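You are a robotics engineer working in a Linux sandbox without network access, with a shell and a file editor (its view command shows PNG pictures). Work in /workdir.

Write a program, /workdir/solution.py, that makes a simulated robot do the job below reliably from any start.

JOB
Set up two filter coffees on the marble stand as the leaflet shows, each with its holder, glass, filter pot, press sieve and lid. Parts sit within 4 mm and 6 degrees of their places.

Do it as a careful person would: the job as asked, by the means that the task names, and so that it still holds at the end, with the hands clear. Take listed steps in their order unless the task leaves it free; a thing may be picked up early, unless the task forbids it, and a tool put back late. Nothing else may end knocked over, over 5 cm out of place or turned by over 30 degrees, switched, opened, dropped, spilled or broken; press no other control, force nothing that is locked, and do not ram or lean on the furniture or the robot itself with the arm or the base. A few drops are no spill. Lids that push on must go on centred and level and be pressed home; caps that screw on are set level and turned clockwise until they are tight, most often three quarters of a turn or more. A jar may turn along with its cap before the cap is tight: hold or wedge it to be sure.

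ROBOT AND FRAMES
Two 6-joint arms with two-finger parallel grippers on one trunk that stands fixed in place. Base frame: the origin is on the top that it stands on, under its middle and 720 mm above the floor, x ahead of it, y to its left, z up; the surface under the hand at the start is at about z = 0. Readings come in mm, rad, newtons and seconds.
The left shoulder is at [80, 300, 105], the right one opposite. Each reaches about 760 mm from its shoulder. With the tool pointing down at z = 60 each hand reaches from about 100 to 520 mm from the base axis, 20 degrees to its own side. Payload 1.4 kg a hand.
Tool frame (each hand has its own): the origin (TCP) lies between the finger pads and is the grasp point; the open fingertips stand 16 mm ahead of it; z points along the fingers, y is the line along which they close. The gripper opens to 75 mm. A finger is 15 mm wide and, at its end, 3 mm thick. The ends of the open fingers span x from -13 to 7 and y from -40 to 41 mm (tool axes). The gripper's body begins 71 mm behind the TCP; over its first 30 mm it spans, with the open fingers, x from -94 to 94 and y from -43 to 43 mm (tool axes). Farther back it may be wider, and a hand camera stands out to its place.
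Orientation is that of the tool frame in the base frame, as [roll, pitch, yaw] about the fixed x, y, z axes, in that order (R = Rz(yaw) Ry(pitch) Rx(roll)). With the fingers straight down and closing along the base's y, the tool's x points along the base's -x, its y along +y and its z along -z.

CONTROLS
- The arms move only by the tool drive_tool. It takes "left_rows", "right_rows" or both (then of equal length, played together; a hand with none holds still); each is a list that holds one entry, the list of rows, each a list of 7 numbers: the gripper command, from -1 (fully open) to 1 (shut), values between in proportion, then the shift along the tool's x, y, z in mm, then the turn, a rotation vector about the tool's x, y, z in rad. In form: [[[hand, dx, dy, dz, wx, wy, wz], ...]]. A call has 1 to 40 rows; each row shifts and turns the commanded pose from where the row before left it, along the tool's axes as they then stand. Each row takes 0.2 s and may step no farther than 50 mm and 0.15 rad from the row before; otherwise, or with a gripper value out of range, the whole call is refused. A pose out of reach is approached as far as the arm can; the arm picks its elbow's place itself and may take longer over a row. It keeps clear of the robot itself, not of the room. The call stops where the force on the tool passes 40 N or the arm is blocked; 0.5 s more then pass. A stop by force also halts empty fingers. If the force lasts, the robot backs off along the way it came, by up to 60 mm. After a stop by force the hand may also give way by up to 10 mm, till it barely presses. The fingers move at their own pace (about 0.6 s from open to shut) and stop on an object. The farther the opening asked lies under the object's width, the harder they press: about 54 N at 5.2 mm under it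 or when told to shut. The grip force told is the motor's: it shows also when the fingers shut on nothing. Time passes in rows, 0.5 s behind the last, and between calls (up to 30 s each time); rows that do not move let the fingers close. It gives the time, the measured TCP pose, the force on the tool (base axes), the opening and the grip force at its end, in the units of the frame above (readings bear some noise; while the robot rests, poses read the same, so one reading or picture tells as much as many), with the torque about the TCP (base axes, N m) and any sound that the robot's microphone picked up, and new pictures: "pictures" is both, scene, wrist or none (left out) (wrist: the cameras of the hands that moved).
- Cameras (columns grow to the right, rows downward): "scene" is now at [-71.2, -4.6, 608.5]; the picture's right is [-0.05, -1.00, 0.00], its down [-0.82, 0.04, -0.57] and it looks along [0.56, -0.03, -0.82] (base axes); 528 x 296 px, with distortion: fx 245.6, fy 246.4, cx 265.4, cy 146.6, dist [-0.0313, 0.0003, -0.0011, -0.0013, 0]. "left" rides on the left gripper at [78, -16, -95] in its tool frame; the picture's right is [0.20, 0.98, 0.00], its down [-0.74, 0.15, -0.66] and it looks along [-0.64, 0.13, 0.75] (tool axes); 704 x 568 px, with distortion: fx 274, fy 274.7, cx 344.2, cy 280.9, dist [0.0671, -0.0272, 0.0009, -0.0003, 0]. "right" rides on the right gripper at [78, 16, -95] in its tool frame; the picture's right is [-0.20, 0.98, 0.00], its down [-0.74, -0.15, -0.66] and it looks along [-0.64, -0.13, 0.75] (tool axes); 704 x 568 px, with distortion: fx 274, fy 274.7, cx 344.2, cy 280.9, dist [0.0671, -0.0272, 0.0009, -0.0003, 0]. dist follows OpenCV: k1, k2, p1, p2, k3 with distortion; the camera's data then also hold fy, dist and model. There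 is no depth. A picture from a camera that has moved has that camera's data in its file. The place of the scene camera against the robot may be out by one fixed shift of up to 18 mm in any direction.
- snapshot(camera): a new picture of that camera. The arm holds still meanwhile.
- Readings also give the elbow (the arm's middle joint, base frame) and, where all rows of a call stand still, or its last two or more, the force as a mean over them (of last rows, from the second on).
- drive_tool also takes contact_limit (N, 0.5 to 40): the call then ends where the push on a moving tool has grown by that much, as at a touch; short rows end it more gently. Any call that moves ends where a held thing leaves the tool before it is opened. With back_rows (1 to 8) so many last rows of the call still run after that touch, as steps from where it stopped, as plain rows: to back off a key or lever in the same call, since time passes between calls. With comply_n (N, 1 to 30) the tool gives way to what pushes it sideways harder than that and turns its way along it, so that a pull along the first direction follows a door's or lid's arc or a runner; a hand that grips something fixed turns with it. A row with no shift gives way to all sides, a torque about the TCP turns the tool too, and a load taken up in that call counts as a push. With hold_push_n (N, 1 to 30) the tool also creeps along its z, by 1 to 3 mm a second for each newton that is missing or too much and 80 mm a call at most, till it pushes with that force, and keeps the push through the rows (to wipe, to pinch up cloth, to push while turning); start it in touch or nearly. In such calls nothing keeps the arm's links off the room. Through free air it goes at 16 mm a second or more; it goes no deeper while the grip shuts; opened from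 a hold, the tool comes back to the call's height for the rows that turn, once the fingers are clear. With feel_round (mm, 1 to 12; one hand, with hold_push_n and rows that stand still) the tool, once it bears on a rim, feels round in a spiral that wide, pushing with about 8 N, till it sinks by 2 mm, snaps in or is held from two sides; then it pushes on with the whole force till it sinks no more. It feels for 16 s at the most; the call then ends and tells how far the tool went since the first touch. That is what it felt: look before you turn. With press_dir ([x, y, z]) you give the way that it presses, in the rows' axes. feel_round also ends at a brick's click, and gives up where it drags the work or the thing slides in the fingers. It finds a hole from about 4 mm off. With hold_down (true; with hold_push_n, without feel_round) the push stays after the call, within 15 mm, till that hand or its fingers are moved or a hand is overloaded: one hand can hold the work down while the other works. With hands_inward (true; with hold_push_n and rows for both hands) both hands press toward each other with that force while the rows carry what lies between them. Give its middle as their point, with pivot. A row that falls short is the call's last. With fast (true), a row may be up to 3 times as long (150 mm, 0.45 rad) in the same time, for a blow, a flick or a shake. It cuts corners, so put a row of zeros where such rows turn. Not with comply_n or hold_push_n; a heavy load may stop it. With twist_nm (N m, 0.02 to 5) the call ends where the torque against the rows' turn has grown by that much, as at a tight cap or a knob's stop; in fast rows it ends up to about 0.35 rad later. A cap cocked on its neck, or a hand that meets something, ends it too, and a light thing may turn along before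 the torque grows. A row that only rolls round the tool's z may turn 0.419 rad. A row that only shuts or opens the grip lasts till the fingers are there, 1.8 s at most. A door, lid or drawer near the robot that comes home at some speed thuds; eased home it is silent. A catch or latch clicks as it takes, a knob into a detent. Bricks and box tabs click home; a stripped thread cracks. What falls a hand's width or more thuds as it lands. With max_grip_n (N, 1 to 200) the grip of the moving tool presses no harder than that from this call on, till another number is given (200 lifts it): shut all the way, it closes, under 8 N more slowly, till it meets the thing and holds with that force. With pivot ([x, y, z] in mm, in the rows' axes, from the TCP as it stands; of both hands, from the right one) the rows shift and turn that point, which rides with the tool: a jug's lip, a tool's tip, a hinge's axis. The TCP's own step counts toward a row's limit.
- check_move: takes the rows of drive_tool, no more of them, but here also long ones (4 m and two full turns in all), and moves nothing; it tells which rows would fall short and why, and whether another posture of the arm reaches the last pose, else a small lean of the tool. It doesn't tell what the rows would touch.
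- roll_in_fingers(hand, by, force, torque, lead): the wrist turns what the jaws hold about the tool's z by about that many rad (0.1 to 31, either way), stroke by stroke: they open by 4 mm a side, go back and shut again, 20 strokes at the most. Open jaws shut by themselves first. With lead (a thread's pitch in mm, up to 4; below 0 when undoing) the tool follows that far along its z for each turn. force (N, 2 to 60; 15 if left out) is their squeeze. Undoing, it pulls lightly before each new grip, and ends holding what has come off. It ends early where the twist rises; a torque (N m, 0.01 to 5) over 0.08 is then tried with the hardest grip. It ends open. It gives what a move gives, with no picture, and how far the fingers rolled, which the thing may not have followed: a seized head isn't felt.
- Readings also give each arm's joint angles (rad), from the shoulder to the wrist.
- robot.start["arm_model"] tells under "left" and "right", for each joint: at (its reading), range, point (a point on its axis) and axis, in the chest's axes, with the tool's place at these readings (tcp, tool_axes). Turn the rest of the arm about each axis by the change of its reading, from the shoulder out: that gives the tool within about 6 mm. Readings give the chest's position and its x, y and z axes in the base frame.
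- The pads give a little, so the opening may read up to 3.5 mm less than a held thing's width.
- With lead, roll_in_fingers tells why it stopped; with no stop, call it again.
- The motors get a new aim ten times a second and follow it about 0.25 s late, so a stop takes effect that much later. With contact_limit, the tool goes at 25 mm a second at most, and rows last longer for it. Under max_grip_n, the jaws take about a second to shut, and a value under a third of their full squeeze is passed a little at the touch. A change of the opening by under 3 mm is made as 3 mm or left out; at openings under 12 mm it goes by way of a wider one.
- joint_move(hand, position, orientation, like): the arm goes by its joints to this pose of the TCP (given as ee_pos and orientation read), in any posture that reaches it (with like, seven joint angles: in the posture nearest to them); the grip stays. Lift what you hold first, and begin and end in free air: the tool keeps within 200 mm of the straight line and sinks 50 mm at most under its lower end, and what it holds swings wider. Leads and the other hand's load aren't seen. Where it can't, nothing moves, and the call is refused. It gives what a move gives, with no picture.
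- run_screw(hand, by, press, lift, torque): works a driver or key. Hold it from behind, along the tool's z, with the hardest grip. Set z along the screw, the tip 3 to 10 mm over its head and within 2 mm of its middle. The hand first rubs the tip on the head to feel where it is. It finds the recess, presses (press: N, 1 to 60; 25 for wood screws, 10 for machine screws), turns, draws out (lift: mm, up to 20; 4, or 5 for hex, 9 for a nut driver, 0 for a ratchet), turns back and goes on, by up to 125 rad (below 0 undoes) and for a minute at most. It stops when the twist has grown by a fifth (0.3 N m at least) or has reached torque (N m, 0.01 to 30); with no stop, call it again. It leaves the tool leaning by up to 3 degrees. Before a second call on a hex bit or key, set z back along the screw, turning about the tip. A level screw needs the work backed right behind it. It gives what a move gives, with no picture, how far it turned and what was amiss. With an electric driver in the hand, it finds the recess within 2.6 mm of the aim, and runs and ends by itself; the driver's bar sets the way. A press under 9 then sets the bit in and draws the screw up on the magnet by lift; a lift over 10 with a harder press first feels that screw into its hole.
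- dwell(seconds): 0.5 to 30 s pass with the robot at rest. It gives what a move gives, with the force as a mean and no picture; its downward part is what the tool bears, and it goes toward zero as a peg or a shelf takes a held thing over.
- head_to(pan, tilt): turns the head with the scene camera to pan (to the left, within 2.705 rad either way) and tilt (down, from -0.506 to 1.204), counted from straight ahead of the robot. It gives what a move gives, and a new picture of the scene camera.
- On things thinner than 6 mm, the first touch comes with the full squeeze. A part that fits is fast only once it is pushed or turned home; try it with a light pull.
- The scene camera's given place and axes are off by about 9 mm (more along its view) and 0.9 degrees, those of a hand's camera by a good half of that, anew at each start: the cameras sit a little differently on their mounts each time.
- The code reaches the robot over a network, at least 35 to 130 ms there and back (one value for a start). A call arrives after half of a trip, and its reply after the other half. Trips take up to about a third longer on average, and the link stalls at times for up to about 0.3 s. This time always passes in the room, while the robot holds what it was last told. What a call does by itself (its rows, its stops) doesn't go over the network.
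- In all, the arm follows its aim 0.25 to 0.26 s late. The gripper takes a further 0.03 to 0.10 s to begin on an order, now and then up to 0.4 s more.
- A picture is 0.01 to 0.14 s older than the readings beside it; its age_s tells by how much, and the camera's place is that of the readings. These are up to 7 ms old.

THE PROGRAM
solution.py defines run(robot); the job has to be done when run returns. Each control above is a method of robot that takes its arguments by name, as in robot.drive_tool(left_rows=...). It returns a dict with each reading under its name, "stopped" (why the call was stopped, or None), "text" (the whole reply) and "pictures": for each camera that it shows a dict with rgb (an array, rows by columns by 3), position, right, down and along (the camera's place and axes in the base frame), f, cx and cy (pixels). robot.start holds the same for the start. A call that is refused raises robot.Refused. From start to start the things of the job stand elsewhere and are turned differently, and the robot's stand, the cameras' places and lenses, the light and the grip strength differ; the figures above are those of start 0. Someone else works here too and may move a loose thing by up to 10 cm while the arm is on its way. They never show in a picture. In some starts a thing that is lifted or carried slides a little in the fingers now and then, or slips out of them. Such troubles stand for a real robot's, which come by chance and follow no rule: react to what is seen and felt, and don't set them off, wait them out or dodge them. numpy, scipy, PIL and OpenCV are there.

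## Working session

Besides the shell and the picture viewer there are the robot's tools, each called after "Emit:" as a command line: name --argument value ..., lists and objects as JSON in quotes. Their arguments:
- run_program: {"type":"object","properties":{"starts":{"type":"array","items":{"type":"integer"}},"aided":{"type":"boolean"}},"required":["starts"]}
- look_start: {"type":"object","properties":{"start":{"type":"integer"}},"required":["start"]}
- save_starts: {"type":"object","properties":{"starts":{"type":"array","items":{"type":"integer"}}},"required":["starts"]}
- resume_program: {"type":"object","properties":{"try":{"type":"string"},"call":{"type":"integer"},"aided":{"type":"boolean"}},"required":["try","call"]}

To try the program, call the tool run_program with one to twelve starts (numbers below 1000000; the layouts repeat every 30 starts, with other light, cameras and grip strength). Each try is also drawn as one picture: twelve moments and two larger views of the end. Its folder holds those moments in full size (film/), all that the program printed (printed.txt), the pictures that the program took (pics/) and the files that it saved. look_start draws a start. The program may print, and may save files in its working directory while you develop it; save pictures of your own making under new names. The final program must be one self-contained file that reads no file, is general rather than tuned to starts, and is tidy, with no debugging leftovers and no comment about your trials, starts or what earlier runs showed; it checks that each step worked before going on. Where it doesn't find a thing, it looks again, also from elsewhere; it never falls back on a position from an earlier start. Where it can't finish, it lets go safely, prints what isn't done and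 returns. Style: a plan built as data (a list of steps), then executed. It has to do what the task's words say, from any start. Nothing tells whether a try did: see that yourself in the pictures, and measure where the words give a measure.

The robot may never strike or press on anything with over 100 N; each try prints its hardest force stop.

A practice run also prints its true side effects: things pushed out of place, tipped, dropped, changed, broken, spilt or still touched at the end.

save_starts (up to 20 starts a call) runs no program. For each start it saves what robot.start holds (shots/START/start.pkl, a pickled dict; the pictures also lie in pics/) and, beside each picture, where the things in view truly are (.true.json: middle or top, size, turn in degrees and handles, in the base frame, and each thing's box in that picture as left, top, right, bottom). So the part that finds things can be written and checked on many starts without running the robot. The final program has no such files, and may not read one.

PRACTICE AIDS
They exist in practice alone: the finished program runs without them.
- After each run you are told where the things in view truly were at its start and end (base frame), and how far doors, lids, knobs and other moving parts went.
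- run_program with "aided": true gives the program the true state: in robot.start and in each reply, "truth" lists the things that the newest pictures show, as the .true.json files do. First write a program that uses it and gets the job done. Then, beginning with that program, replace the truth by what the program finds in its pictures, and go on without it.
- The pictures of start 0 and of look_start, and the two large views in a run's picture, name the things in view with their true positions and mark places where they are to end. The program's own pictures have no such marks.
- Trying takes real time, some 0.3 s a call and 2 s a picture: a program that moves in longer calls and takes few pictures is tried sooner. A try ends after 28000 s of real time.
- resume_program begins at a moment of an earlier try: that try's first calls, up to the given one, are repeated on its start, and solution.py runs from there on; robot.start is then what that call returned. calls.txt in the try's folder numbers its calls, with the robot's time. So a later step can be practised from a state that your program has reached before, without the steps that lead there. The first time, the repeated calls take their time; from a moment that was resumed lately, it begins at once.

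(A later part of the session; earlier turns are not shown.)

```bash
cd /workdir; cat src/d_shapes.py src/e_fit.py
```

```text
# ---------------------------------------------------------------- shapes (mm, origin under the middle)

def spaced(a, b, pitch):
    """Points along a segment, with its direction at each."""
    a, b = np.asarray(a, float), np.asarray(b, float)
    count = max(2, int(round(np.linalg.norm(b - a) / pitch)))
    share = (np.arange(count)[:, None] + 0.5) / count
    return a + share * (b - a), np.tile(unit(b - a), (count, 1))


def circle(radius, height, pitch):
    """Points round a level circle, with its direction at each."""
    angle = np.linspace(0, 2 * np.pi, max(10, int(2 * np.pi * radius / pitch)), endpoint=False)
    out = np.column_stack([np.cos(angle), np.sin(angle), 0 * angle])
    return radius * out + height * UP, np.cross(UP, out)


def flanks(points, along, eye, radius, weight):
    """The outlines of a round wire, given its middle line; a wire without thickness is one edge."""
    side = radius * unit(np.cross(along, eye - points))
    return [(points + sign * side, along, weight) for sign in (1, -1)[:1 + bool(radius)]]


def stack_edges(pieces):
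    """Joins (points, directions, weight) pieces."""
    return (np.vstack([piece[0] for piece in pieces]), np.vstack([piece[1] for piece in pieces]),
            np.repeat([piece[2] for piece in pieces], [len(piece[0]) for piece in pieces]))


def behind_hull(faces, eye, points):
    """Which points a convex body, given by its face planes, hides from the eye."""
    start = points @ faces[:, :3].T + faces[:, 3]
    rate = (eye - points) @ faces[:, :3].T
    cut = -start / np.where(np.abs(rate) < 1e-9, 1e-9, rate)
    return np.where(rate < 0, cut, 0).max(1).clip(0) < np.where(rate >= 0, cut, 1).min(1).clip(max=1)


@dataclass(frozen=True)
class Round:
    """A turned part. All outlines are (radius, height) pairs."""
    name: str
    solid: tuple            # its section, from the axis below to the axis above
    rings: tuple            # (radius, height, rounding, weight) of the circles that show as edges
    walls: tuple            # (lower end, upper end, weight) of the walls whose outline shows
    drums: tuple            # (outer, inner radius, lower, upper height) of tubes that enclose it
    plain: float            # the fit score from which it counts as seen
    wire: tuple = ()        # the handle's middle line, in the x-z plane; slots in the wall go with it
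    clear: bool = False     # whether its far side shows through

    @property
    def radius(self):
        return max(r for r, _ in self.solid)

    @property
    def height(self):
        return max(z for _, z in self.solid)

    @cached_property
    def blocks(self):
        handle = [(38, 0, 31, 9, 0, 17, 2.5, 0)] if self.wire else []
        return np.array([(0, 0, (z0 + z1) / 2, 0, 0, (z1 - z0) / 2, r, bore) for r, bore, z0, z1 in self.drums] + handle)

    @cached_property
    def balls(self):
        """Small balls (x, y, z, radius) that outline it."""
        rims = [circle(r - 3, z, 14)[0] for r, _, z0, z1 in self.drums
                for z in np.linspace(z0 + 2, z1 - 2, 2 + int((z1 - z0) / 30))]
        points = np.vstack(rims + [[(x, 0, z)] for x, z in self.wire])
        return np.column_stack([points, np.full(len(points), 3.0)])

    def edges(self, eye, pitch):
        pieces = [piece for r, z, rounding, weight in self.rings
                  for piece in flanks(*circle(r, z, pitch), eye, rounding, weight)]
        away, bearing = np.hypot(eye[0], eye[1]), np.arctan2(eye[1], eye[0])
        for (r0, z0), (r1, z1), weight in self.walls:
            graze = (r0 + (r1 - r0) / (z1 - z0) * (eye[2] - z0)) / max(away, 1e-6)
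            for sign in (-1, 1):
                out = spin(2, bearing + sign * np.arccos(np.clip(graze, -1, 1)))[:, 0]
                pieces.append((*spaced(r0 * out + z0 * UP, r1 * out + z1 * UP, pitch), weight * (abs(graze) < 0.95)))
        for (x0, z0), (x1, z1) in zip(self.wire, self.wire[1:]):
            pieces += flanks(*spaced((x0, 0, z0), (x1, 0, z1), pitch), eye, WIRE_RADIUS, 1.0)
        if self.wire:
            radius, width, low, high = SLOT
            corners = [(radius, side * width / 2, z) for side, z in ((-1, low), (1, low), (1, high), (-1, high))]
            slots = frame(spin(2, SLOT_ANGLES[np.cos(SLOT_ANGLES - bearing) * away > radius + 0.3 * away]))
            for a, b in zip(corners, np.roll(corners, -1, 0)):
                pieces.append((*(carry(slots, v).reshape(-1, 3) for v in spaced(a, b, 1.2 * pitch)), 0.7))
        return stack_edges(pieces)

    def hides(self, eye, points):
        section = np.array(self.solid, float)
        r0, z0 = section[:-1].T
        rise = np.diff(section[:, 1])
        rise = np.where(np.abs(rise) < 0.02, 0.02, rise)
        flare = np.diff(section[:, 0]) / rise
        way = unit(eye - points)
        here = r0 + flare * (points[:, 2:] - z0)
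        growth = flare * way[:, 2:]
        a = dot(way[:, :2], way[:, :2])[:, None] - growth ** 2
        b = dot(way[:, :2], points[:, :2])[:, None] - here * growth
        c = dot(points[:, :2], points[:, :2])[:, None] - here ** 2
        root = np.sqrt(np.maximum(b * b - a * c, 0))
        hidden = np.zeros(len(points), bool)
        for sign in (-1, 1):
            reach = (sign * root - b) / np.where(np.abs(a) < 1e-9, 1e-9, a)
            share = (points[:, 2:] + reach * way[:, 2:] - z0) / rise
            hidden |= ((root > 0) & (reach > 0) & (share > 0) & (share < 1)).any(1)
        return hidden


@dataclass(frozen=True)
class Slab:
    """A flat box, perhaps with round sockets in its top."""
    name: str
    size: tuple
    sockets: tuple = ()
    depth: float = 0.0      # how much room under it is taken as well
    tone: tuple = ()        # the mix of brightness, warmth and greenness in which it exceeds the table
    plain = 0.55
    clear = False

    @property
    def height(self):
        return self.size[2]

    @cached_property
    def blocks(self):
        x, y, z = np.array(self.size) / 2
        return np.array([(0, 0, z - self.depth / 2, x, y, z + self.depth / 2, 0, 0)])

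    def corners(self, height):
        return np.array([[-1, -1, 0], [1, -1, 0], [1, 1, 0], [-1, 1, 0]]) * self.size / 2 + height * UP

    def edges(self, eye, pitch):
        pieces = []
        for height in (0, self.size[2]):
            corners = self.corners(height)
            pieces += [(*spaced(a, b, 1.5 * pitch), 1.0) for a, b in zip(corners, np.roll(corners, -1, 0))]
        for x in self.sockets:
            for height in (self.size[2], SOCKET_FLOOR):
                points, along = circle(SOCKET_RADIUS, height, pitch)
                exit_point = points + (eye - points) * ((self.size[2] - height) / (eye[2] - height))
                seen = np.hypot(exit_point[:, 0] + x * (self.size[2] - height) / (height - eye[2]),
                                exit_point[:, 1]) < SOCKET_RADIUS + 0.01
                pieces.append((points[seen] + (x, 0, 0), along[seen], 1.0))
        return stack_edges(pieces)

    def hides(self, eye, points):
        half = np.array(self.size) / 2
        faces = np.column_stack([np.vstack([np.eye(3), -np.eye(3)]), -np.r_[half[:2], 2 * half[2], half[:2], 0]])
        hidden = behind_hull(faces, eye, points)
        top = points + (eye - points) * ((self.size[2] - points[:, 2:]) / (eye[2] - points[:, 2:]))
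        for x in self.sockets:
            hidden &= np.hypot(top[:, 0] - x, top[:, 1]) > SOCKET_RADIUS
        return hidden


WIRE_RADIUS = 1.8
SLOT, SLOT_ANGLES = (29.8, 3.8, 14.8, 27), np.arange(0, 360, 20) * DEG    # radius, width, lower and upper end
SOCKET_RADIUS, SOCKET_FLOOR = 30.8, 8.0
STAND = Slab("stand", (220, 110, 16.5), (-56, 56), tone=(-1, -1, 0))
BOARD = Slab("board", (280, 240, 10), tone=(1, -0.5, 0))
LEAFLET = Slab("leaflet", (297, 420, 3), depth=150, tone=(1, -1, 0))
HOLDER = Round("holder",
               solid=((0, 0), (28.5, 0), (29.1, 4), (29.1, 34.8), (27.2, 34.8), (27.2, 4), (0, 4)),
               rings=((28.3, 34.3, 1.7, 1), (30, 4.8, 0, 0.7), (29.2, 0.6, 0, 0.7)),
               walls=(((29.4, 5), (29.8, 33), 0.7),),
               drums=((29.8, 0, 0, 36),), plain=0.5,
               wire=((30.2, 15.5), (47.7, 23), (48.8, 44.5), (42.8, 46.8), (36.5, 44.7), (30.7, 34.5)))
GLASS = Round("glass",
              solid=((0, 0), (24, 0), (25.3, 38), (29, 68), (29, 80), (26.5, 80), (21.8, 8), (0, 8)),
              rings=((29.1, 79.5, 0, 1), (29, 77, 0, 1), (23.7, 0.3, 0, 0.5), (21.8, 8, 0, 0.7)),
              walls=(((24.7, 2), (25.4, 36), 1), ((26, 42), (29, 66), 1), ((29, 68), (29, 76), 1)),
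              drums=((25.5, 0, 0, 40), (29, 0, 40, 80)), plain=0.42, clear=True)
POT = Round("pot",
            solid=((0, 0), (23.7, 0), (23.7, 8.3), (32.2, 8.3), (32.2, 9.8), (28.3, 11.5), (28.3, 57.3), (26.2, 57.3),
                   (26.2, 22), (0, 22)),
            rings=((25.7, 58, 0, 1), (28.4, 57.3, 0, 0.7), (29.3, 51, 0, 0.6), (32.7, 10.6, 0, 1), (32.3, 8, 0, 0.6),
                   (28.9, 12.6, 0, 0.5), (24, 0.8, 0, 0.5)),
            walls=(((28.7, 13), (29, 55), 0.7),),
            drums=((24.5, 0, 0, 22), (32.5, 0, 7, 11), (29, 25.7, 11, 58)), plain=0.52)
SIEVE = Round("sieve",
              solid=((0, 0), (23.9, 0), (24.3, 3.4), (2.4, 3.4), (2.4, 20.5), (6.3, 20.5), (6.3, 32.5), (5.4, 33.6), (0, 33.6)),
              rings=((24.8, 3.9, 0, 1), (23.9, 0.1, 0, 0.6), (6.2, 34.1, 0, 1), (7.1, 33.3, 0, 0.7), (6.8, 20.8, 0, 1)),
              walls=(((6.7, 21), (6.9, 32), 1), ((2.7, 5), (2.7, 20), 0.7)),
              drums=((24.5, 0, 0, 4), (6.5, 0, 4, 34)), plain=0.5)
LID = Round("lid",
            solid=((0, 7), (21.5, 7), (21.5, 0), (23.7, 0), (23.7, 7.5), (29.5, 7.5), (29.5, 8.7), (6.3, 15.5), (7, 30.5),
                   (5.3, 31.6), (0, 31.6)),
            rings=((30.1, 9.4, 0, 1), (5.8, 32.3, 0, 1), (6.4, 16.9, 0, 1), (24.2, 0.8, 0, 0.6)),
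            walls=(((7.4, 19), (7.6, 30), 1),),
            drums=((24.5, 0, 0, 7), (30, 0, 7, 11), (7.5, 0, 11, 32)), plain=0.52)
PARTS = (HOLDER, GLASS, POT, SIEVE, LID)

FINGER = np.array([[-5, 0, 15], [6, 0, 15], [-5, 3, 15], [6, 3, 15], [-57, 0, -57], [12.5, 0, -57],
                   [-25, 8, -15], [9, 8, -15]])
FINGER_ROOT = np.array([[-25, 0, -15], [9, 0, -15], [-25, 8, -15], [9, 8, -15], [-57, 0, -57], [13, 0, -57],
                        [-57, 22, -57], [13, 22, -57], [-95, 0, -85], [13, 0, -70], [-95, 22, -85], [13, 22, -70]])
PALM = np.array(list(itertools.product((-94, 10), (-50, 50), (-200, -69))))


def gripper_bodies(opening):
    """Corner points of the convex pieces of the gripper, in the tool frame."""
    return [(body + (0, opening / 2, 0)) * (1, side, 1) for side in (-1, 1) for body in (FINGER, FINGER_ROOT)] + [PALM]


# ---------------------------------------------------------------- fitting shapes to pictures

@dataclass(eq=False)
class Thing:
    shape: object
    pose: np.ndarray
    score: float = 0.0

    @property
    def middle(self):
        return self.pose[:3, 3] + self.pose[:3, 2] * self.shape.height / 2

    @property
    def tilt(self):
        return np.arccos(np.clip(self.pose[2, 2], -1, 1))


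def leeway(shifts, turns, axes=np.eye(3), lever=np.zeros(3)):
    """Six likely errors of a pose, as columns: shifts (mm) along some axes, and turns (degrees) about them.

    The lever leads from the middle of the turns to the origin of the pose."""
    turning = axes * turns * DEG
    return np.block([[axes * shifts, np.cross(turning.T, lever).T], [np.zeros((3, 3)), turning]])


UNKNOWN = leeway((3, 3, 2.5), (6, 6, 6))
LEANING = leeway((3, 3, 1), (2, 2, 4))
ASKEW = leeway((5, 5, 4), (9, 9, 4))
RESTING = leeway((3, 3, 0.5), (0.4, 0.4, 4))
STACKED = leeway((1.2, 1.2, 0.2), (0.2, 0.2, 0.7))
LYING_FLAT = leeway((30, 30, 0.1), (0.03, 0.03, 10))
EDGE_TRUST = 0.2        # neighbouring points of an edge share most of their errors


def sample(image, pixels):
    """Bilinear values of an image at pixels of shape (n, m, 2)."""
    pixels = pixels.astype(np.float32)
    return cv2.remap(image, pixels[..., 0], pixels[..., 1], cv2.INTER_LINEAR)


def hides_own(shape, eye, points):
    return shape.hides(eye, points + 0.8 * unit(eye - points)) & (not shape.clear)


def visible_edges(view, shape, pose, others=(), pitch=2.5):
    """The edge points of a shape that a view can show: points, directions, weights."""
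    eye = view.pose[:3, 3]
    local_eye = carry(inverse(pose), eye[None])[0]
    points, along, weight = shape.edges(local_eye, pitch)
    keep = (weight > 0) & ~hides_own(shape, local_eye, points)
    world = carry(pose, points)
    keep &= view.shows(world)
    for other in others:
        back = inverse(other.pose)
        keep &= ~other.shape.hides(carry(back, eye[None])[0], carry(back, world + 0.8 * unit(eye - world)))
    return points[keep], along[keep], weight[keep]


def edge_normals(view, world, along):
    pixels = view.project(world)
    step = unit(view.project(world + 0.1 * along) - pixels)
    return pixels, np.stack([-step[..., 1], step[..., 0]], -1)


def edge_terms(view, pose, edges, window):
    """Normal equations for a shift and a turn of the shape about its origin, with its score.

    The last two values are the summed evidence and the summed weight of the edge points."""
    points, along, weight = edges
    world = carry(pose, points)
    pixels, normals = edge_normals(view, world, along @ pose[:3, :3].T)
    offsets = np.linspace(-2.5, 2.5, 21) * window
    across = pixels[:, None] + offsets[:, None] * normals[:, None]
    contrast = contrast_across(sample(view.tensor, across), normals[:, None])
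    pull = (contrast / (contrast.max(1, keepdims=True) + 0.03)) ** 2 * np.exp(-0.5 * (offsets / window) ** 2)
    miss = pull @ offsets / (pull.sum(1) + 1e-9)
    trust = EDGE_TRUST * weight * pull.max(1) / (0.3 + window) ** 2
    gain = np.column_stack([dot(view.project(world + 0.1 * axis) - pixels, normals) * 10 for axis in np.eye(3)])
    slope = np.hstack([gain, np.cross(world - pose[:3, 3], gain)])
    evidence = saturate(contrast[:, np.abs(offsets) <= 0.8].max(1))
    return slope.T @ (slope * trust[:, None]), slope.T @ (trust * miss), weight @ evidence, weight.sum()


def refine(thing, views, windows, give, others=(), start=None):
    """The thing moved within a leeway until its edges lie on the pictures' edges, for each window (pixels)."""
    pose, tie = thing.pose if start is None else start, np.linalg.inv(give @ give.T)
    evidence = total = 0
    for window in windows:
        seen = [(view, visible_edges(view, thing.shape, pose, others)) for view in views]
        seen = [(view, edges) for view, edges in seen if len(edges[0]) > 8]
        if not seen:
            return Thing(thing.shape, pose)
        for _ in range(4):
            normal, pull, evidence, total = map(sum, zip(*(edge_terms(v, pose, e, window) for v, e in seen)))
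            pose = nudged(pose, 1.4 * np.linalg.solve(normal + tie, pull - tie @ strain(pose, thing.pose)))
    return Thing(thing.shape, pose, evidence / (total + 5))


ARM_SPREAD = np.r_[np.array([1.5, 1, 1, 2.5, 2, 4]) * DEG, [6] * 3, [0.4 * DEG] * 3, 5, 5, 3, 0.3 * DEG, 0.5 * DEG]
ARM_USUAL = np.r_[np.zeros(16), -0.8 * DEG]


def align(views, windows, things=(), gives=(), pairs=(), arms=(), play=0.12 * DEG, others=()):
    """Adjusts the views, the things and, if given, the arms' errors together, one round for each window.

    Matched rays are to meet and the things' edges to lie on the pictures' edges, within about that
    many pixels. Each thing is tied by its leeway to the pose it came with."""
    size, count = len(ARM_SPREAD), len(views) + len(things)
    homes = [thing.pose for thing in things]
    give = block_diag(play * np.eye(6 * len(views)), *gives, *[np.diag(ARM_SPREAD)] * len(arms))
    tie = np.linalg.inv(give @ give.T)
    for window in windows:
        normal, pull = np.zeros((6 * count, 6 * count)), np.zeros(6 * count)

        def add(a, b, terms):
            index = np.r_[6 * a:6 * a + 6, 6 * b:6 * b + 6]
            normal[np.ix_(index, index)] += terms[0]
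            pull[index] += terms[1]

        for a, b, rays_a, rays_b in pairs:
            add(a, b, match_terms(views[a], views[b], rays_a, rays_b, 0.4 * window))
        for k, thing in enumerate(things):
            evidence = total = 0
            for i, view in enumerate(views):
                edges = visible_edges(view, thing.shape, thing.pose, [t for t in (*things, *others) if t is not thing])
                if len(edges[0]) > 8:
                    own, own_pull, seen, weight = edge_terms(view, thing.pose, edges, window)
                    link = np.hstack([-np.eye(6), np.eye(6)])
                    link[:3, 3:6] = np.cross(np.eye(3), thing.pose[:3, 3] - view.pose[:3, 3])
                    add(i, len(views) + k, (link.T @ own @ link, link.T @ own_pull))
                    evidence, total = evidence + seen, total + weight
            thing.score = evidence / (total + 5)
        slopes = np.eye(6 * count, len(tie))
        for i, view in enumerate(views):
            own = view.arm.camera_slopes(view.arm.true_joints(view.motors))
            slopes[6 * i:6 * i + 6, 6 * i:6 * i + 6] = own[:, :6]
            if arms:
                first = 6 * count + size * arms.index(view.arm)
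                slopes[6 * i:6 * i + 6, first:first + size] = own
        state = np.concatenate([view.play for view in views] + [strain(t.pose, h) for t, h in zip(things, homes)]
                               + [arm.errors - ARM_USUAL for arm in arms])
        step = np.linalg.solve(slopes.T @ normal @ slopes + tie, slopes.T @ pull - tie @ state)
        for k, arm in enumerate(arms):
            arm.adjust(arm.errors + step[6 * count + size * k:][:size])
        for thing, own in zip(things, step[6 * len(views):6 * count].reshape(-1, 6)):
            thing.pose = nudged(thing.pose, own)
        for view, own in zip(views, step[:6 * count].reshape(-1, 6)):
            view.play = view.play + own
            view.update()


def calibrate(views, arms):
    """Finds the errors of arms and cameras from the spots that several views show; returns these matches."""
    for band, windows in ((0.2, (40, 3, 16)), (0.06, (12, 2, 10)), (0.015, (4, 1, 8))):
        pairs = match_views(views, band)
        align(views, np.geomspace(*windows), pairs=pairs, arms=arms, play=0.05 * DEG)
    return pairs
```

```bash
cd /workdir; cat src/f_room.py src/g_rig.py src/i_plan.py
```

```text
# ---------------------------------------------------------------- keeping clear of things

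FINGER_BALLS = np.array([(x, r, z, r) for xs, z, r in (
    ((-3.5, 4.5), 14, 2), ((-8, -1, 5), 7, 2.7), ((-14, -5, 4.5), -2, 3.5), ((-22, -9, 4), -14, 5),
    ((-14, 6), -8, 3.5), ((-27, 4), -23, 6.5), ((-33, -15, 3), -33, 8.5), ((-48, -24, 1), -55, 12.5)) for x in xs])
BODY_BALLS = np.array([(x, y, -88, 22) for x in (-78, -45, -12) for y in (-28, 0, 28)]
                      + [(-44, 0, z, 36) for z in (-120, -150, -180, -210)]
                      + [(92, -19, -111, 25), (62, -14, -117, 13), (38, -11, -121, 13), (14, -8, -124, 13)])
POLE = Slab("pole", (90, 90, 700))
TRAVEL_ROOM = 15.0
ARM_ROOM = 30.0         # what the robot itself keeps free between its arms
PARKED = (170, 480, 215, 55, 35, 0)


def posture(arm, x, y, z, heading, lean, roll):
    """Joint angles for a pose (mm, degrees) of the left hand, or for its mirror image."""
    return arm.solve(frame(tool_axes(arm.side * heading * DEG, lean * DEG, arm.side * roll * DEG),
                           (x, arm.side * y, z)))[0]


def placed_balls(pose, balls):
    radii = np.broadcast_to(balls[:, 3:], pose.shape[:-2] + (len(balls), 1))
    return np.concatenate([carry(pose, balls[:, :3]), radii], -1)


def hand_balls(arm, opening, load=None):
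    """Balls (x, y, z, radius) that fill the gripper and what it holds, in the tool frame."""
    finger = FINGER_BALLS + (0, opening / 2, 0, 0)
    held = [placed_balls(load.pose, load.shape.balls)] if load else []
    return np.vstack([finger, finger * (1, -1, 1, 1), BODY_BALLS * (1, arm.side, 1, 1), *held])


def link_balls(points, first, last, radius):
    """Balls along the links from one joint to another."""
    share = np.linspace(0, 1, 7)[:, None]
    centres = np.concatenate([points[..., i, None, :] * (1 - share) + points[..., i + 1, None, :] * share
                              for i in range(first, last)], -2)
    return np.concatenate([centres, np.full(centres.shape[:-1] + (1,), radius)], -1)


def arm_balls(arm, postures):
    """Balls that fill an arm and what it holds in each of some postures."""
    tool, points, _ = arm.chain(postures)
    return np.concatenate([placed_balls(tool, hand_balls(arm, arm.opening, arm.load)),
                           link_balls(points, 0, 4, 46), link_balls(points - 45 * UP, 0, 1, 55)], -2).reshape(-1, 4)


def ball_gap(a, b):
    """The least distance between two sets of balls."""
    square = (dot(a[..., :3], a[..., :3])[..., :, None] + dot(b[..., :3], b[..., :3])[..., None, :]
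              - 2 * a[..., :3] @ np.swapaxes(b[..., :3], -1, -2))
    return (np.sqrt(np.maximum(square, 0)) - a[..., :, None, 3] - b[..., None, :, 3]).min((-1, -2))


def thing_gap(things, balls):
    """The least distance of balls (..., n, 4) from things."""
    least = np.full(balls.shape[:-2], 99.0)
    for thing in things:
        x, y, z = np.moveaxis(carry(inverse(thing.pose), balls[..., :3]), -1, 0)
        for cx, cy, cz, half_x, half_y, half_z, rounding, bore in thing.shape.blocks:
            wide, deep, high = np.abs(x - cx) - half_x, np.abs(y - cy) - half_y, np.abs(z - cz) - half_z
            aside = np.sqrt(np.maximum(wide, 0) ** 2 + np.maximum(deep, 0) ** 2) - rounding
            if bore:
                aside = np.maximum(aside, bore - rounding - aside)
            inside = np.minimum(np.maximum(np.minimum(np.maximum(wide, deep), 0) + aside, high), 0)
            distance = np.sqrt(np.maximum(aside, 0) ** 2 + np.maximum(high, 0) ** 2) + inside
            least = np.minimum(least, (distance - balls[..., 3]).min(-1))
    return least


class Space:
    """The room that one arm has among things, the table, the robot and perhaps balls for the other arm."""

    def __init__(self, arm, things, other=None, opening=None, load=None):
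        self.arm, self.other = arm, other
        self.things = [*things, Thing(POLE, np.eye(4))]
        self.hand = hand_balls(arm, arm.opening if opening is None else opening, load)

    def room(self, q):
        """The least clearance (mm) at joint angles of shape (..., 6)."""
        tool, points, _ = self.arm.chain(q)
        hand = placed_balls(tool, self.hand)
        links = link_balls(points, 2, 4, 50)
        whole = np.concatenate([hand, links], -2)
        points[..., 0, 2] = 20
        least = np.minimum((whole[..., 2] - whole[..., 3]).min(-1), thing_gap(self.things, whole))
        least = np.minimum(least, ball_gap(hand, link_balls(points, 0, 2, 42)))
        if self.other is not None:
            least = np.minimum(least, ball_gap(whole, self.other) - ARM_ROOM)
        return least

    def leg(self, a, b, level):
        """Joint angles from a to b, if they are in reach; a level leg is straight for the tool."""
        if not level:
            return np.linspace(a, b, 2 + int(joint_travel(a, b) / 12))
        q, spare = self.arm.solve(straight(self.arm.chain(a)[0], self.arm.chain(b)[0], 12, 0.08))
        return np.vstack([a, q]) if spare.min() > 0 and np.abs(np.diff(q, axis=0)).max(initial=0) < 0.5 else None

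    def waypoints(self, a, b, level):
        """Roomy postures that a way from a to b might lead through: over both ends, and scattered."""
        rng, count = np.random.default_rng(0), 1200
        share, scatter = rng.uniform(0, 1, (count, 1)), rng.uniform(0.1, 1, (count, 1))
        start, end = self.arm.chain(a)[0], self.arm.chain(b)[0]
        over, spare = self.arm.solve(shifted(np.array([start, end])[:, None], np.outer((30, 60, 100, 150), UP)))
        if level:
            places = start[:3, 3] + share * (end - start)[:3, 3] + scatter * rng.normal((0, 0, 90), (130, 130, 60), (count, 3))
            axes = np.where(share[..., None] < 0.5, start[:3, :3], end[:3, :3])
            q, inside = self.arm.solve(frame(spin(2, rng.normal(0, 0.8, count)) @ axes, places))
        else:
            q = a + share * (b - a) + scatter * rng.normal((0, -0.3, -0.1, 0, 0, 0), (0.5, 0.5, 0.5, 0.5, 0.4, 0.5), (count, 6))
            inside = np.minimum(np.minimum(q - self.arm.limits[:, 0], self.arm.limits[:, 1] - q).min(1), q[:, 2] - 0.55)
        q = q[inside > 0.05][:500]
        q = q[self.room(q) > TRAVEL_ROOM + 8]
        q = q[np.argsort(joint_travel(a, q) + joint_travel(q, b))]
        return np.vstack([over[spare > 0.03], q[:25], q[25::1 + len(q) // 50]])

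    def route(self, start, goal, level=False):
        """Legs of joint angles that lead from start to goal with room to spare, or None."""
        ends = [(q, min(TRAVEL_ROOM, self.room(q) - 1)) for q in (start, goal)]

        @lru_cache(None)
        def free_leg(a, b):
            leg = self.leg(nodes[a], nodes[b], level)
            if leg is None:
                return None
            needed = np.minimum(*(least + 0.1 * joint_travel(leg, q) for q, least in ends)).clip(max=TRAVEL_ROOM)
            return leg if all(np.all(self.room(leg[k::3]) >= needed[k::3]) for k in (1, 2, 0)) else None

        nodes = np.array([start, goal])
        if free_leg(0, 1) is not None:
            return [free_leg(0, 1)]
        nodes = np.vstack([nodes, self.waypoints(start, goal, level)])
        cost = joint_travel(nodes[:, None], nodes) + 80
        for _ in range(500):
            before, path = dijkstra(cost, indices=0, return_predecessors=True)[1], [1]
            while path[0] > 0:
                path.insert(0, before[path[0]])
            if path[0] < 0:
                break
            links = list(zip(path, path[1:]))
            blocked = next((link for link in links[-1:] + links if free_leg(*link) is None), None)
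            if not blocked:
                return [free_leg(*link) for link in links]
            cost[blocked] = cost[blocked[::-1]] = np.inf
        return None


def joint_travel(a, b):
    """Roughly how far (mm) the hand moves between two postures."""
    return np.linalg.norm((a - b) * (420, 420, 380, 220, 170, 110), axis=-1)


# ---------------------------------------------------------------- moving the robot

GRIP_FORCE = 20
BIAS_LIMIT = np.array([15, 15, 15, 0.07, 0.07, 0.07])


class Trouble(Exception):
    """A step that did not work out."""


class Rig:
    """Moves the arms along joint paths and keeps track of where they are."""

    def __init__(self, robot):
        self.robot = robot
        self.arms = [Arm(hand, robot.start) for hand in HANDS]
        self.arms[0].other, self.arms[1].other = self.arms[::-1]
        self.reply = robot.start

    def rows(self, arm, legs, pace):
        """Rows that ease the commanded pose along each leg of joint angles."""
        rows = []
        for leg in legs:
            along = np.r_[0, np.cumsum(joint_travel(leg[1:], leg[:-1]) + 1e-6)]
            time = np.linspace(0, 1, 2 + int(1.25 * along[-1] / pace))[1:]
            marks = along[-1] * (time + time * time * (3 - 2 * time)) / 2
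            q = np.column_stack([np.interp(marks, along, column) for column in leg.T])
            for command in arm.command(q):
                for pose in straight(arm.aim, command, 45, 0.14):
                    step, arm.aim = inverse(arm.aim) @ pose, pose
                    rows.append([*step[:3, 3], *turn_vector(step[:3, :3])])
        return rows

    def drive(self, moves, pace=35, look=False):
        """Plays {arm: legs} together. Returns the views of these arms' cameras, if asked to look."""
        rows = {arm: self.rows(arm, legs, pace) for arm, legs in moves.items()}
        length = max(map(len, rows.values())) + 1
        for arm, own in rows.items():
            own += [[0] * 6] * (length - len(own))
            rows[arm] = [[1 - 2 * arm.wanted_opening / OPEN, *map(float, row)] for row in own]
        for first in range(0, length, 40):
            self.reply = self.robot.drive_tool(
                **{arm.hand + "_rows": [own[first:first + 40]] for arm, own in rows.items()},
                pictures="wrist" if look and first + 40 >= length else "none", max_grip_n=GRIP_FORCE)
            for arm in self.arms:
                arm.note(self.reply)
            if self.reply["stopped"] or any("out of reach" in key for key in self.reply):
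                for arm in moves:
                    arm.aim, arm.bias = arm.read_pose(self.reply), np.zeros(6)
                raise Trouble(f"a move was cut short: {self.reply['stopped'] or 'out of reach'}")
            if any(arm.has_lost_load for arm in self.arms):
                raise Trouble("a part has slipped out of the fingers")
        return [View(self.reply["pictures"][arm.hand], arm) for arm in moves if look]

    def look(self, *arms):
        return self.drive({arm: [] for arm in arms}, look=True)

    def relax(self, arm):
        """Takes the command back to where the tool is."""
        self.drive({arm: [np.array([arm.q] * 2)]})

    def check_free(self, arm):
        """The joints are soft: a tool that lags far behind its command has met something."""
        lag = strain(arm.aim, arm.read_pose(self.reply))
        if lag[2] < -10 or np.linalg.norm(lag[:2]) > 16:
            arm.bias = np.zeros(6)
            self.relax(arm)
            raise Trouble(f"the {arm.hand} hand has met something")

    def slide(self, arm, pose, pace=15, look=False):
        """Moves the tool straight to a pose."""
        q, spare = arm.solve(np.concatenate([arm.pose[None], straight(arm.pose, pose, 10)]))
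        if spare[1:].min() < -0.02:
            raise Trouble("a straight move leads out of reach")
        views = self.drive({arm: [q]}, pace, look)
        self.check_free(arm)
        return views

    def steer(self, arm, pose, share=(0.8, 0.8, 0.8, 0.5, 0.5, 0.5)):
        """Moves the tool to a nearby pose, and takes a share of what it misses into the next commands."""
        self.drive({arm: [np.array([arm.solve(pose)[0]] * 2)]})
        miss = strain(pose, arm.pose)
        arm.bias = np.clip(arm.bias + miss * share, -BIAS_LIMIT, BIAS_LIMIT)
        return miss

    def settle(self, arm, pose, within, tries=5):
        """Steers the tool until it stands within a distance (mm) of a pose, twice as much in height."""
        for _ in range(tries):
            miss = self.steer(arm, pose)
            say(f'      steer {miss*SC}')  #dev
            self.check_free(arm)
            if np.linalg.norm(miss[:3] / (1, 1, 2)) < within:
                break

    def grip(self, arm, opening):
        if opening != arm.wanted_opening:
            arm.wanted_opening = opening
            self.drive({arm: []})


# ---------------------------------------------------------------- choosing grasps and viewpoints

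@dataclass(frozen=True)
class Handling:
    """How a part is held, and where it belongs."""
    grip_height: float      # the place on its axis that the pads take
    grip_depth: float       # how far ahead of the TCP that place lies
    width: float            # its width there
    opening: float          # the fingers' opening before and after
    base: object            # the shape it goes on
    seat: float             # its height over the base's origin when home
    insertion: float        # how far it goes down from the base's rim
    play: float             # how far it is put off the base's middle, to be nearer its place
    near_enough: float      # the share of the allowed misfit that is left without another try


HANDLING = {HOLDER: Handling(28, 0, 58, OPEN, STAND, SOCKET_FLOOR, STAND.height - SOCKET_FLOOR, 0, 0.65),
            GLASS: Handling(60, 0, 56, OPEN, HOLDER, 4, 32, 0.5, 0.7),
            POT: Handling(42, 0, 57, OPEN, GLASS, 72, 8, 1, 0.6),
            SIEVE: Handling(27.5, 8, 13, 28, POT, 22, 36, 0.5, 0.78),
            LID: Handling(26, 8, 15, 44, POT, 51, 7, 0.6, 0.78)}
LEANS = np.arange(-180, 180, 10) * DEG
HEADINGS = np.arange(0, 360, 10) * DEG
BACK_OFF = 70.0
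HOVER = 22.0


def backed(pose, distance):
    return shifted(pose, -distance * pose[..., :3, 2])


@lru_cache(None)
def grasps(shape):
    """Tool poses (lean, heading) in a part's frame, and how good a hold each gives."""
    handling = HANDLING[shape]
    poses = backed(frame(tool_axes(HEADINGS, LEANS[:, None]), handling.grip_height * UP), handling.grip_depth)
    worth = np.tile(1 - 0.2 * np.abs(LEANS[:, None] - 10 * DEG), (1, len(HEADINGS)))
    if shape.wire:
        worth *= np.interp(np.abs(np.sin(HEADINGS)), (0, 0.55, 0.8, 0.81), (1, 0.95, 0.6, 0))
    return poses, worth


def gripped(shape, pose):
    """A part at a pose in the tool frame, as the closing pads centre it and turn it square to them."""
    point = carry(pose, HANDLING[shape].grip_height * UP[None])[0] * (1, 0, 1)
    axes = swing(pose[:3, 2], unit(pose[:3, 2] * (1, 0, 1))) @ pose[:3, :3]
    return Thing(shape, frame(axes, point - HANDLING[shape].grip_height * axes[:, 2]))


def leeway_in_hand(part, tool):
    """A held part may slide along the pads and turn about the line between them, but hardly otherwise."""
    axis = part.pose[:3, 2]
    side = unit(np.cross(tool[:3, 1], axis))
    axes = np.column_stack([side, np.cross(axis, side), axis])
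    return leeway((2.5, 1.5, 2.5), (1, 5, 4), axes, -HANDLING[part.shape].grip_height * axis)


def tool_for(arm, goal):
    """The tool pose nearest to the present one that puts the held part at a goal."""
    if not arm.load.shape.wire:
        held = arm.pose @ arm.load.pose
        goal = frame(swing(held[:3, 2], goal[:3, 2]) @ held[:3, :3], goal[:3, 3])
    return goal @ inverse(arm.load.pose)


def ease(arm, tools, part, things, rise, grace=0):
    """0 to 1: how freely a hand comes to tool poses at a part, and rises from there with it.

    A grace (mm, and hundredths of a rad) lowers the demands, for a way that has been begun."""
    opening = HANDLING[part.shape].opening
    stages = np.stack([tools, backed(tools, 0.5 * BACK_OFF), backed(tools, BACK_OFF), shifted(tools, rise * UP)], -3)
    q, spare = arm.solve(stages)
    value = np.interp(spare.min(-1) + grace / 100, (0.02, 0.06, 0.15, 0.4), (0, 0.4, 0.85, 1))
    fit = value > 0
    near = [thing for thing in things if thing_gap([thing], np.array([[*part.middle, 0]])) < 330]
    space = Space(arm, near, arm_balls(arm.other, posture(arm.other, *PARKED)), opening)
    value[fit] *= np.interp(space.room(q[fit]).min(-1) + grace, (1, 3, 8, 20), (0, 0.5, 0.9, 1))
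    value[fit] *= thing_gap([part], placed_balls(tools[fit], hand_balls(arm, opening))) + grace > 0.5
    return value


def best_grasp(shape, here, there):
    """The worth and the (arm, lean, heading) of the best grasp that is easy at both ends of a move."""
    if not shape.wire:
        there = there.max(-1, keepdims=True)
    worth = grasps(shape)[1] * np.minimum(here, there) * (0.9 + 0.1 * np.maximum(here, there))
    return worth.max(), np.unravel_index(worth.argmax(), worth.shape)


def stopover_poses(part, things, arms, rng, count):
    """Poses, clear of everything, in which a part could be set down at about so many spots."""
    spots = area_grid(20, ((140, 500), (-560, 560))).reshape(-1, 2)
    balls = np.column_stack([spots, np.broadcast_to((5, 0), spots.shape)])[:, None]
    boards = [thing for thing in things if thing.shape is BOARD]
    edge = thing_gap(boards, balls)
    inner = np.max([(np.array(BOARD.size[:2]) / 2 - np.abs(carry(inverse(board.pose), balls[:, 0, :3])[:, :2])).min(1)
                    for board in boards], 0)
    room = thing_gap([thing for thing in things if thing.shape is not BOARD], balls + (0, 0, 15, 0))
    reach = np.min([np.linalg.norm(spots - arm.base[:2], axis=1) for arm in arms], 0)
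    ways = rests(part.shape)
    ways = ways[:1] + [way for way in ways[1:-1][-1:] if part.tilt > 0.6 and part.shape is not SIEVE and part.shape is not LID]
    poses = []
    for tilt, height in ways:
        needed = np.hypot(part.shape.radius, part.shape.height / 2 * np.sin(tilt)) + 12 * bool(part.shape.wire)
        worth = np.minimum(room, 100) - 0.15 * np.abs(reach - 300) - 0.05 * np.linalg.norm(spots - part.middle[:2], axis=1)
        worth[(room < needed + 18) | (np.maximum(edge, inner) < needed + 5)] = -np.inf
        for _ in range(count if tilt or part.shape.wire else 2 * count):
            best = worth.argmax()
            if np.isfinite(worth[best]):
                middle = np.array([*spots[best], height + BOARD.height * (inner[best] > 0)])
                yaws = rng.uniform(0, 1) + np.arange(0, 360, 45) * DEG if tilt or part.shape.wire else [0]
                poses += [frame(spin(2, yaw) @ spin(1, tilt), middle) @ frame(origin=-part.shape.height / 2 * UP)
                          for yaw in yaws]
            worth[np.linalg.norm(spots - spots[best], axis=1) < 70] = -np.inf
    return poses


def plan_move(part, goal, things, arms, shunned):
    """The first move of the best way to bring a part to its goal: arm, grasp and where to put it.

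    Where no grasp suits both ends, the way leads over one or two stopovers. Grasps near the
    shunned (arm, tool pose) pairs count for less."""
    shape, tools = part.shape, grasps(part.shape)[0]

    def eases(pose, rise):
        return np.array([ease(arm, pose @ tools, Thing(shape, pose), things, rise) for arm in arms])

    here, there = eases(part.pose, 25), eases(goal, HANDLING[shape].insertion + HOVER)
    for arm, tool in shunned:
        alike = np.einsum("ij,...ij->...", tool[:3, :3], (part.pose @ tools)[..., :3, :3]) > 2.8
        here[arms.index(arm)] *= np.where(alike, 0.5, 0.9)
    worth, grasp = best_grasp(shape, here, there)
    ways = [(worth, grasp, goal)]
    if worth < 0.35:
        poses = stopover_poses(part, things, arms, np.random.default_rng(len(shunned)), 6)
        stops = [eases(pose, 25) for pose in poses]
        last = [best_grasp(shape, stop, there)[0] for stop in stops]
        for pose, stop, direct in zip(poses, stops, last):
            worth, grasp = best_grasp(shape, here, stop)
            onward = direct if direct > 0.5 or not worth else max(
                0.6 * min(best_grasp(shape, stop, further)[0], final) for further, final in zip(stops, last))
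            ways.append((0.6 * min(worth, max(direct, onward)) + 0.01 * worth * onward, grasp, pose))
    worth, (k, lean, heading), pose = max(ways, key=lambda way: way[0])
    say(f'   plan {worth:.2f} {arms[k].hand} lean {LEANS[lean]/DEG:.0f} tilt {part.tilt/DEG:.0f}', 'direct' if pose is goal else f'stopover {pose[:3,3]} {pose[:3,2]}')  #dev
    return (arms[k], tools[lean, heading], pose) if worth > 0 else None


def viewpoints(space, point, distances, across=None):
    """Postures, best first, from which an arm's camera sees a point, if possible square to a line of sight."""
    arm = space.arm
    axes = tool_axes(HEADINGS[:, None, None], np.arange(0, 70, 10)[:, None] * DEG, np.array([-40, 0, 40]) * DEG)
    sight = unit([-0.33, 0.08 * arm.side, 0.94])
    tools = np.concatenate([frame(axes, point - axes @ (arm.mount[:3, 3] + distance * sight)).reshape(-1, 4, 4)
                            for distance in distances])
    q, spare = arm.solve(tools)
    q, spare, eyes = q[spare > 0.08], spare[spare > 0.08], (tools @ arm.mount)[spare > 0.08, :3, 3]
    ways, distance = unit(eyes - point), np.linalg.norm(eyes - point, axis=1)
    line = point + ways[:, None] * np.linspace(60, distance, 10).T[..., None]
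    line = np.concatenate([line, np.full(line.shape[:2] + (1,), 12.0)], -1)
    clear = thing_gap(space.things, line)
    if space.other is not None:
        clear = np.minimum(clear, ball_gap(line, space.other))
    worth = np.minimum(spare, 0.3) + clear.clip(-25, 8) / 20 - distance / 250
    if across is not None:
        worth -= 1.5 * (ways @ unit(across)) ** 2 + np.abs(ways[:, 2] - 0.5)
    room = space.room(q)
    return q[room > 14][np.argsort(-(worth + np.minimum(room, 30) / 60)[room > 14])]
```

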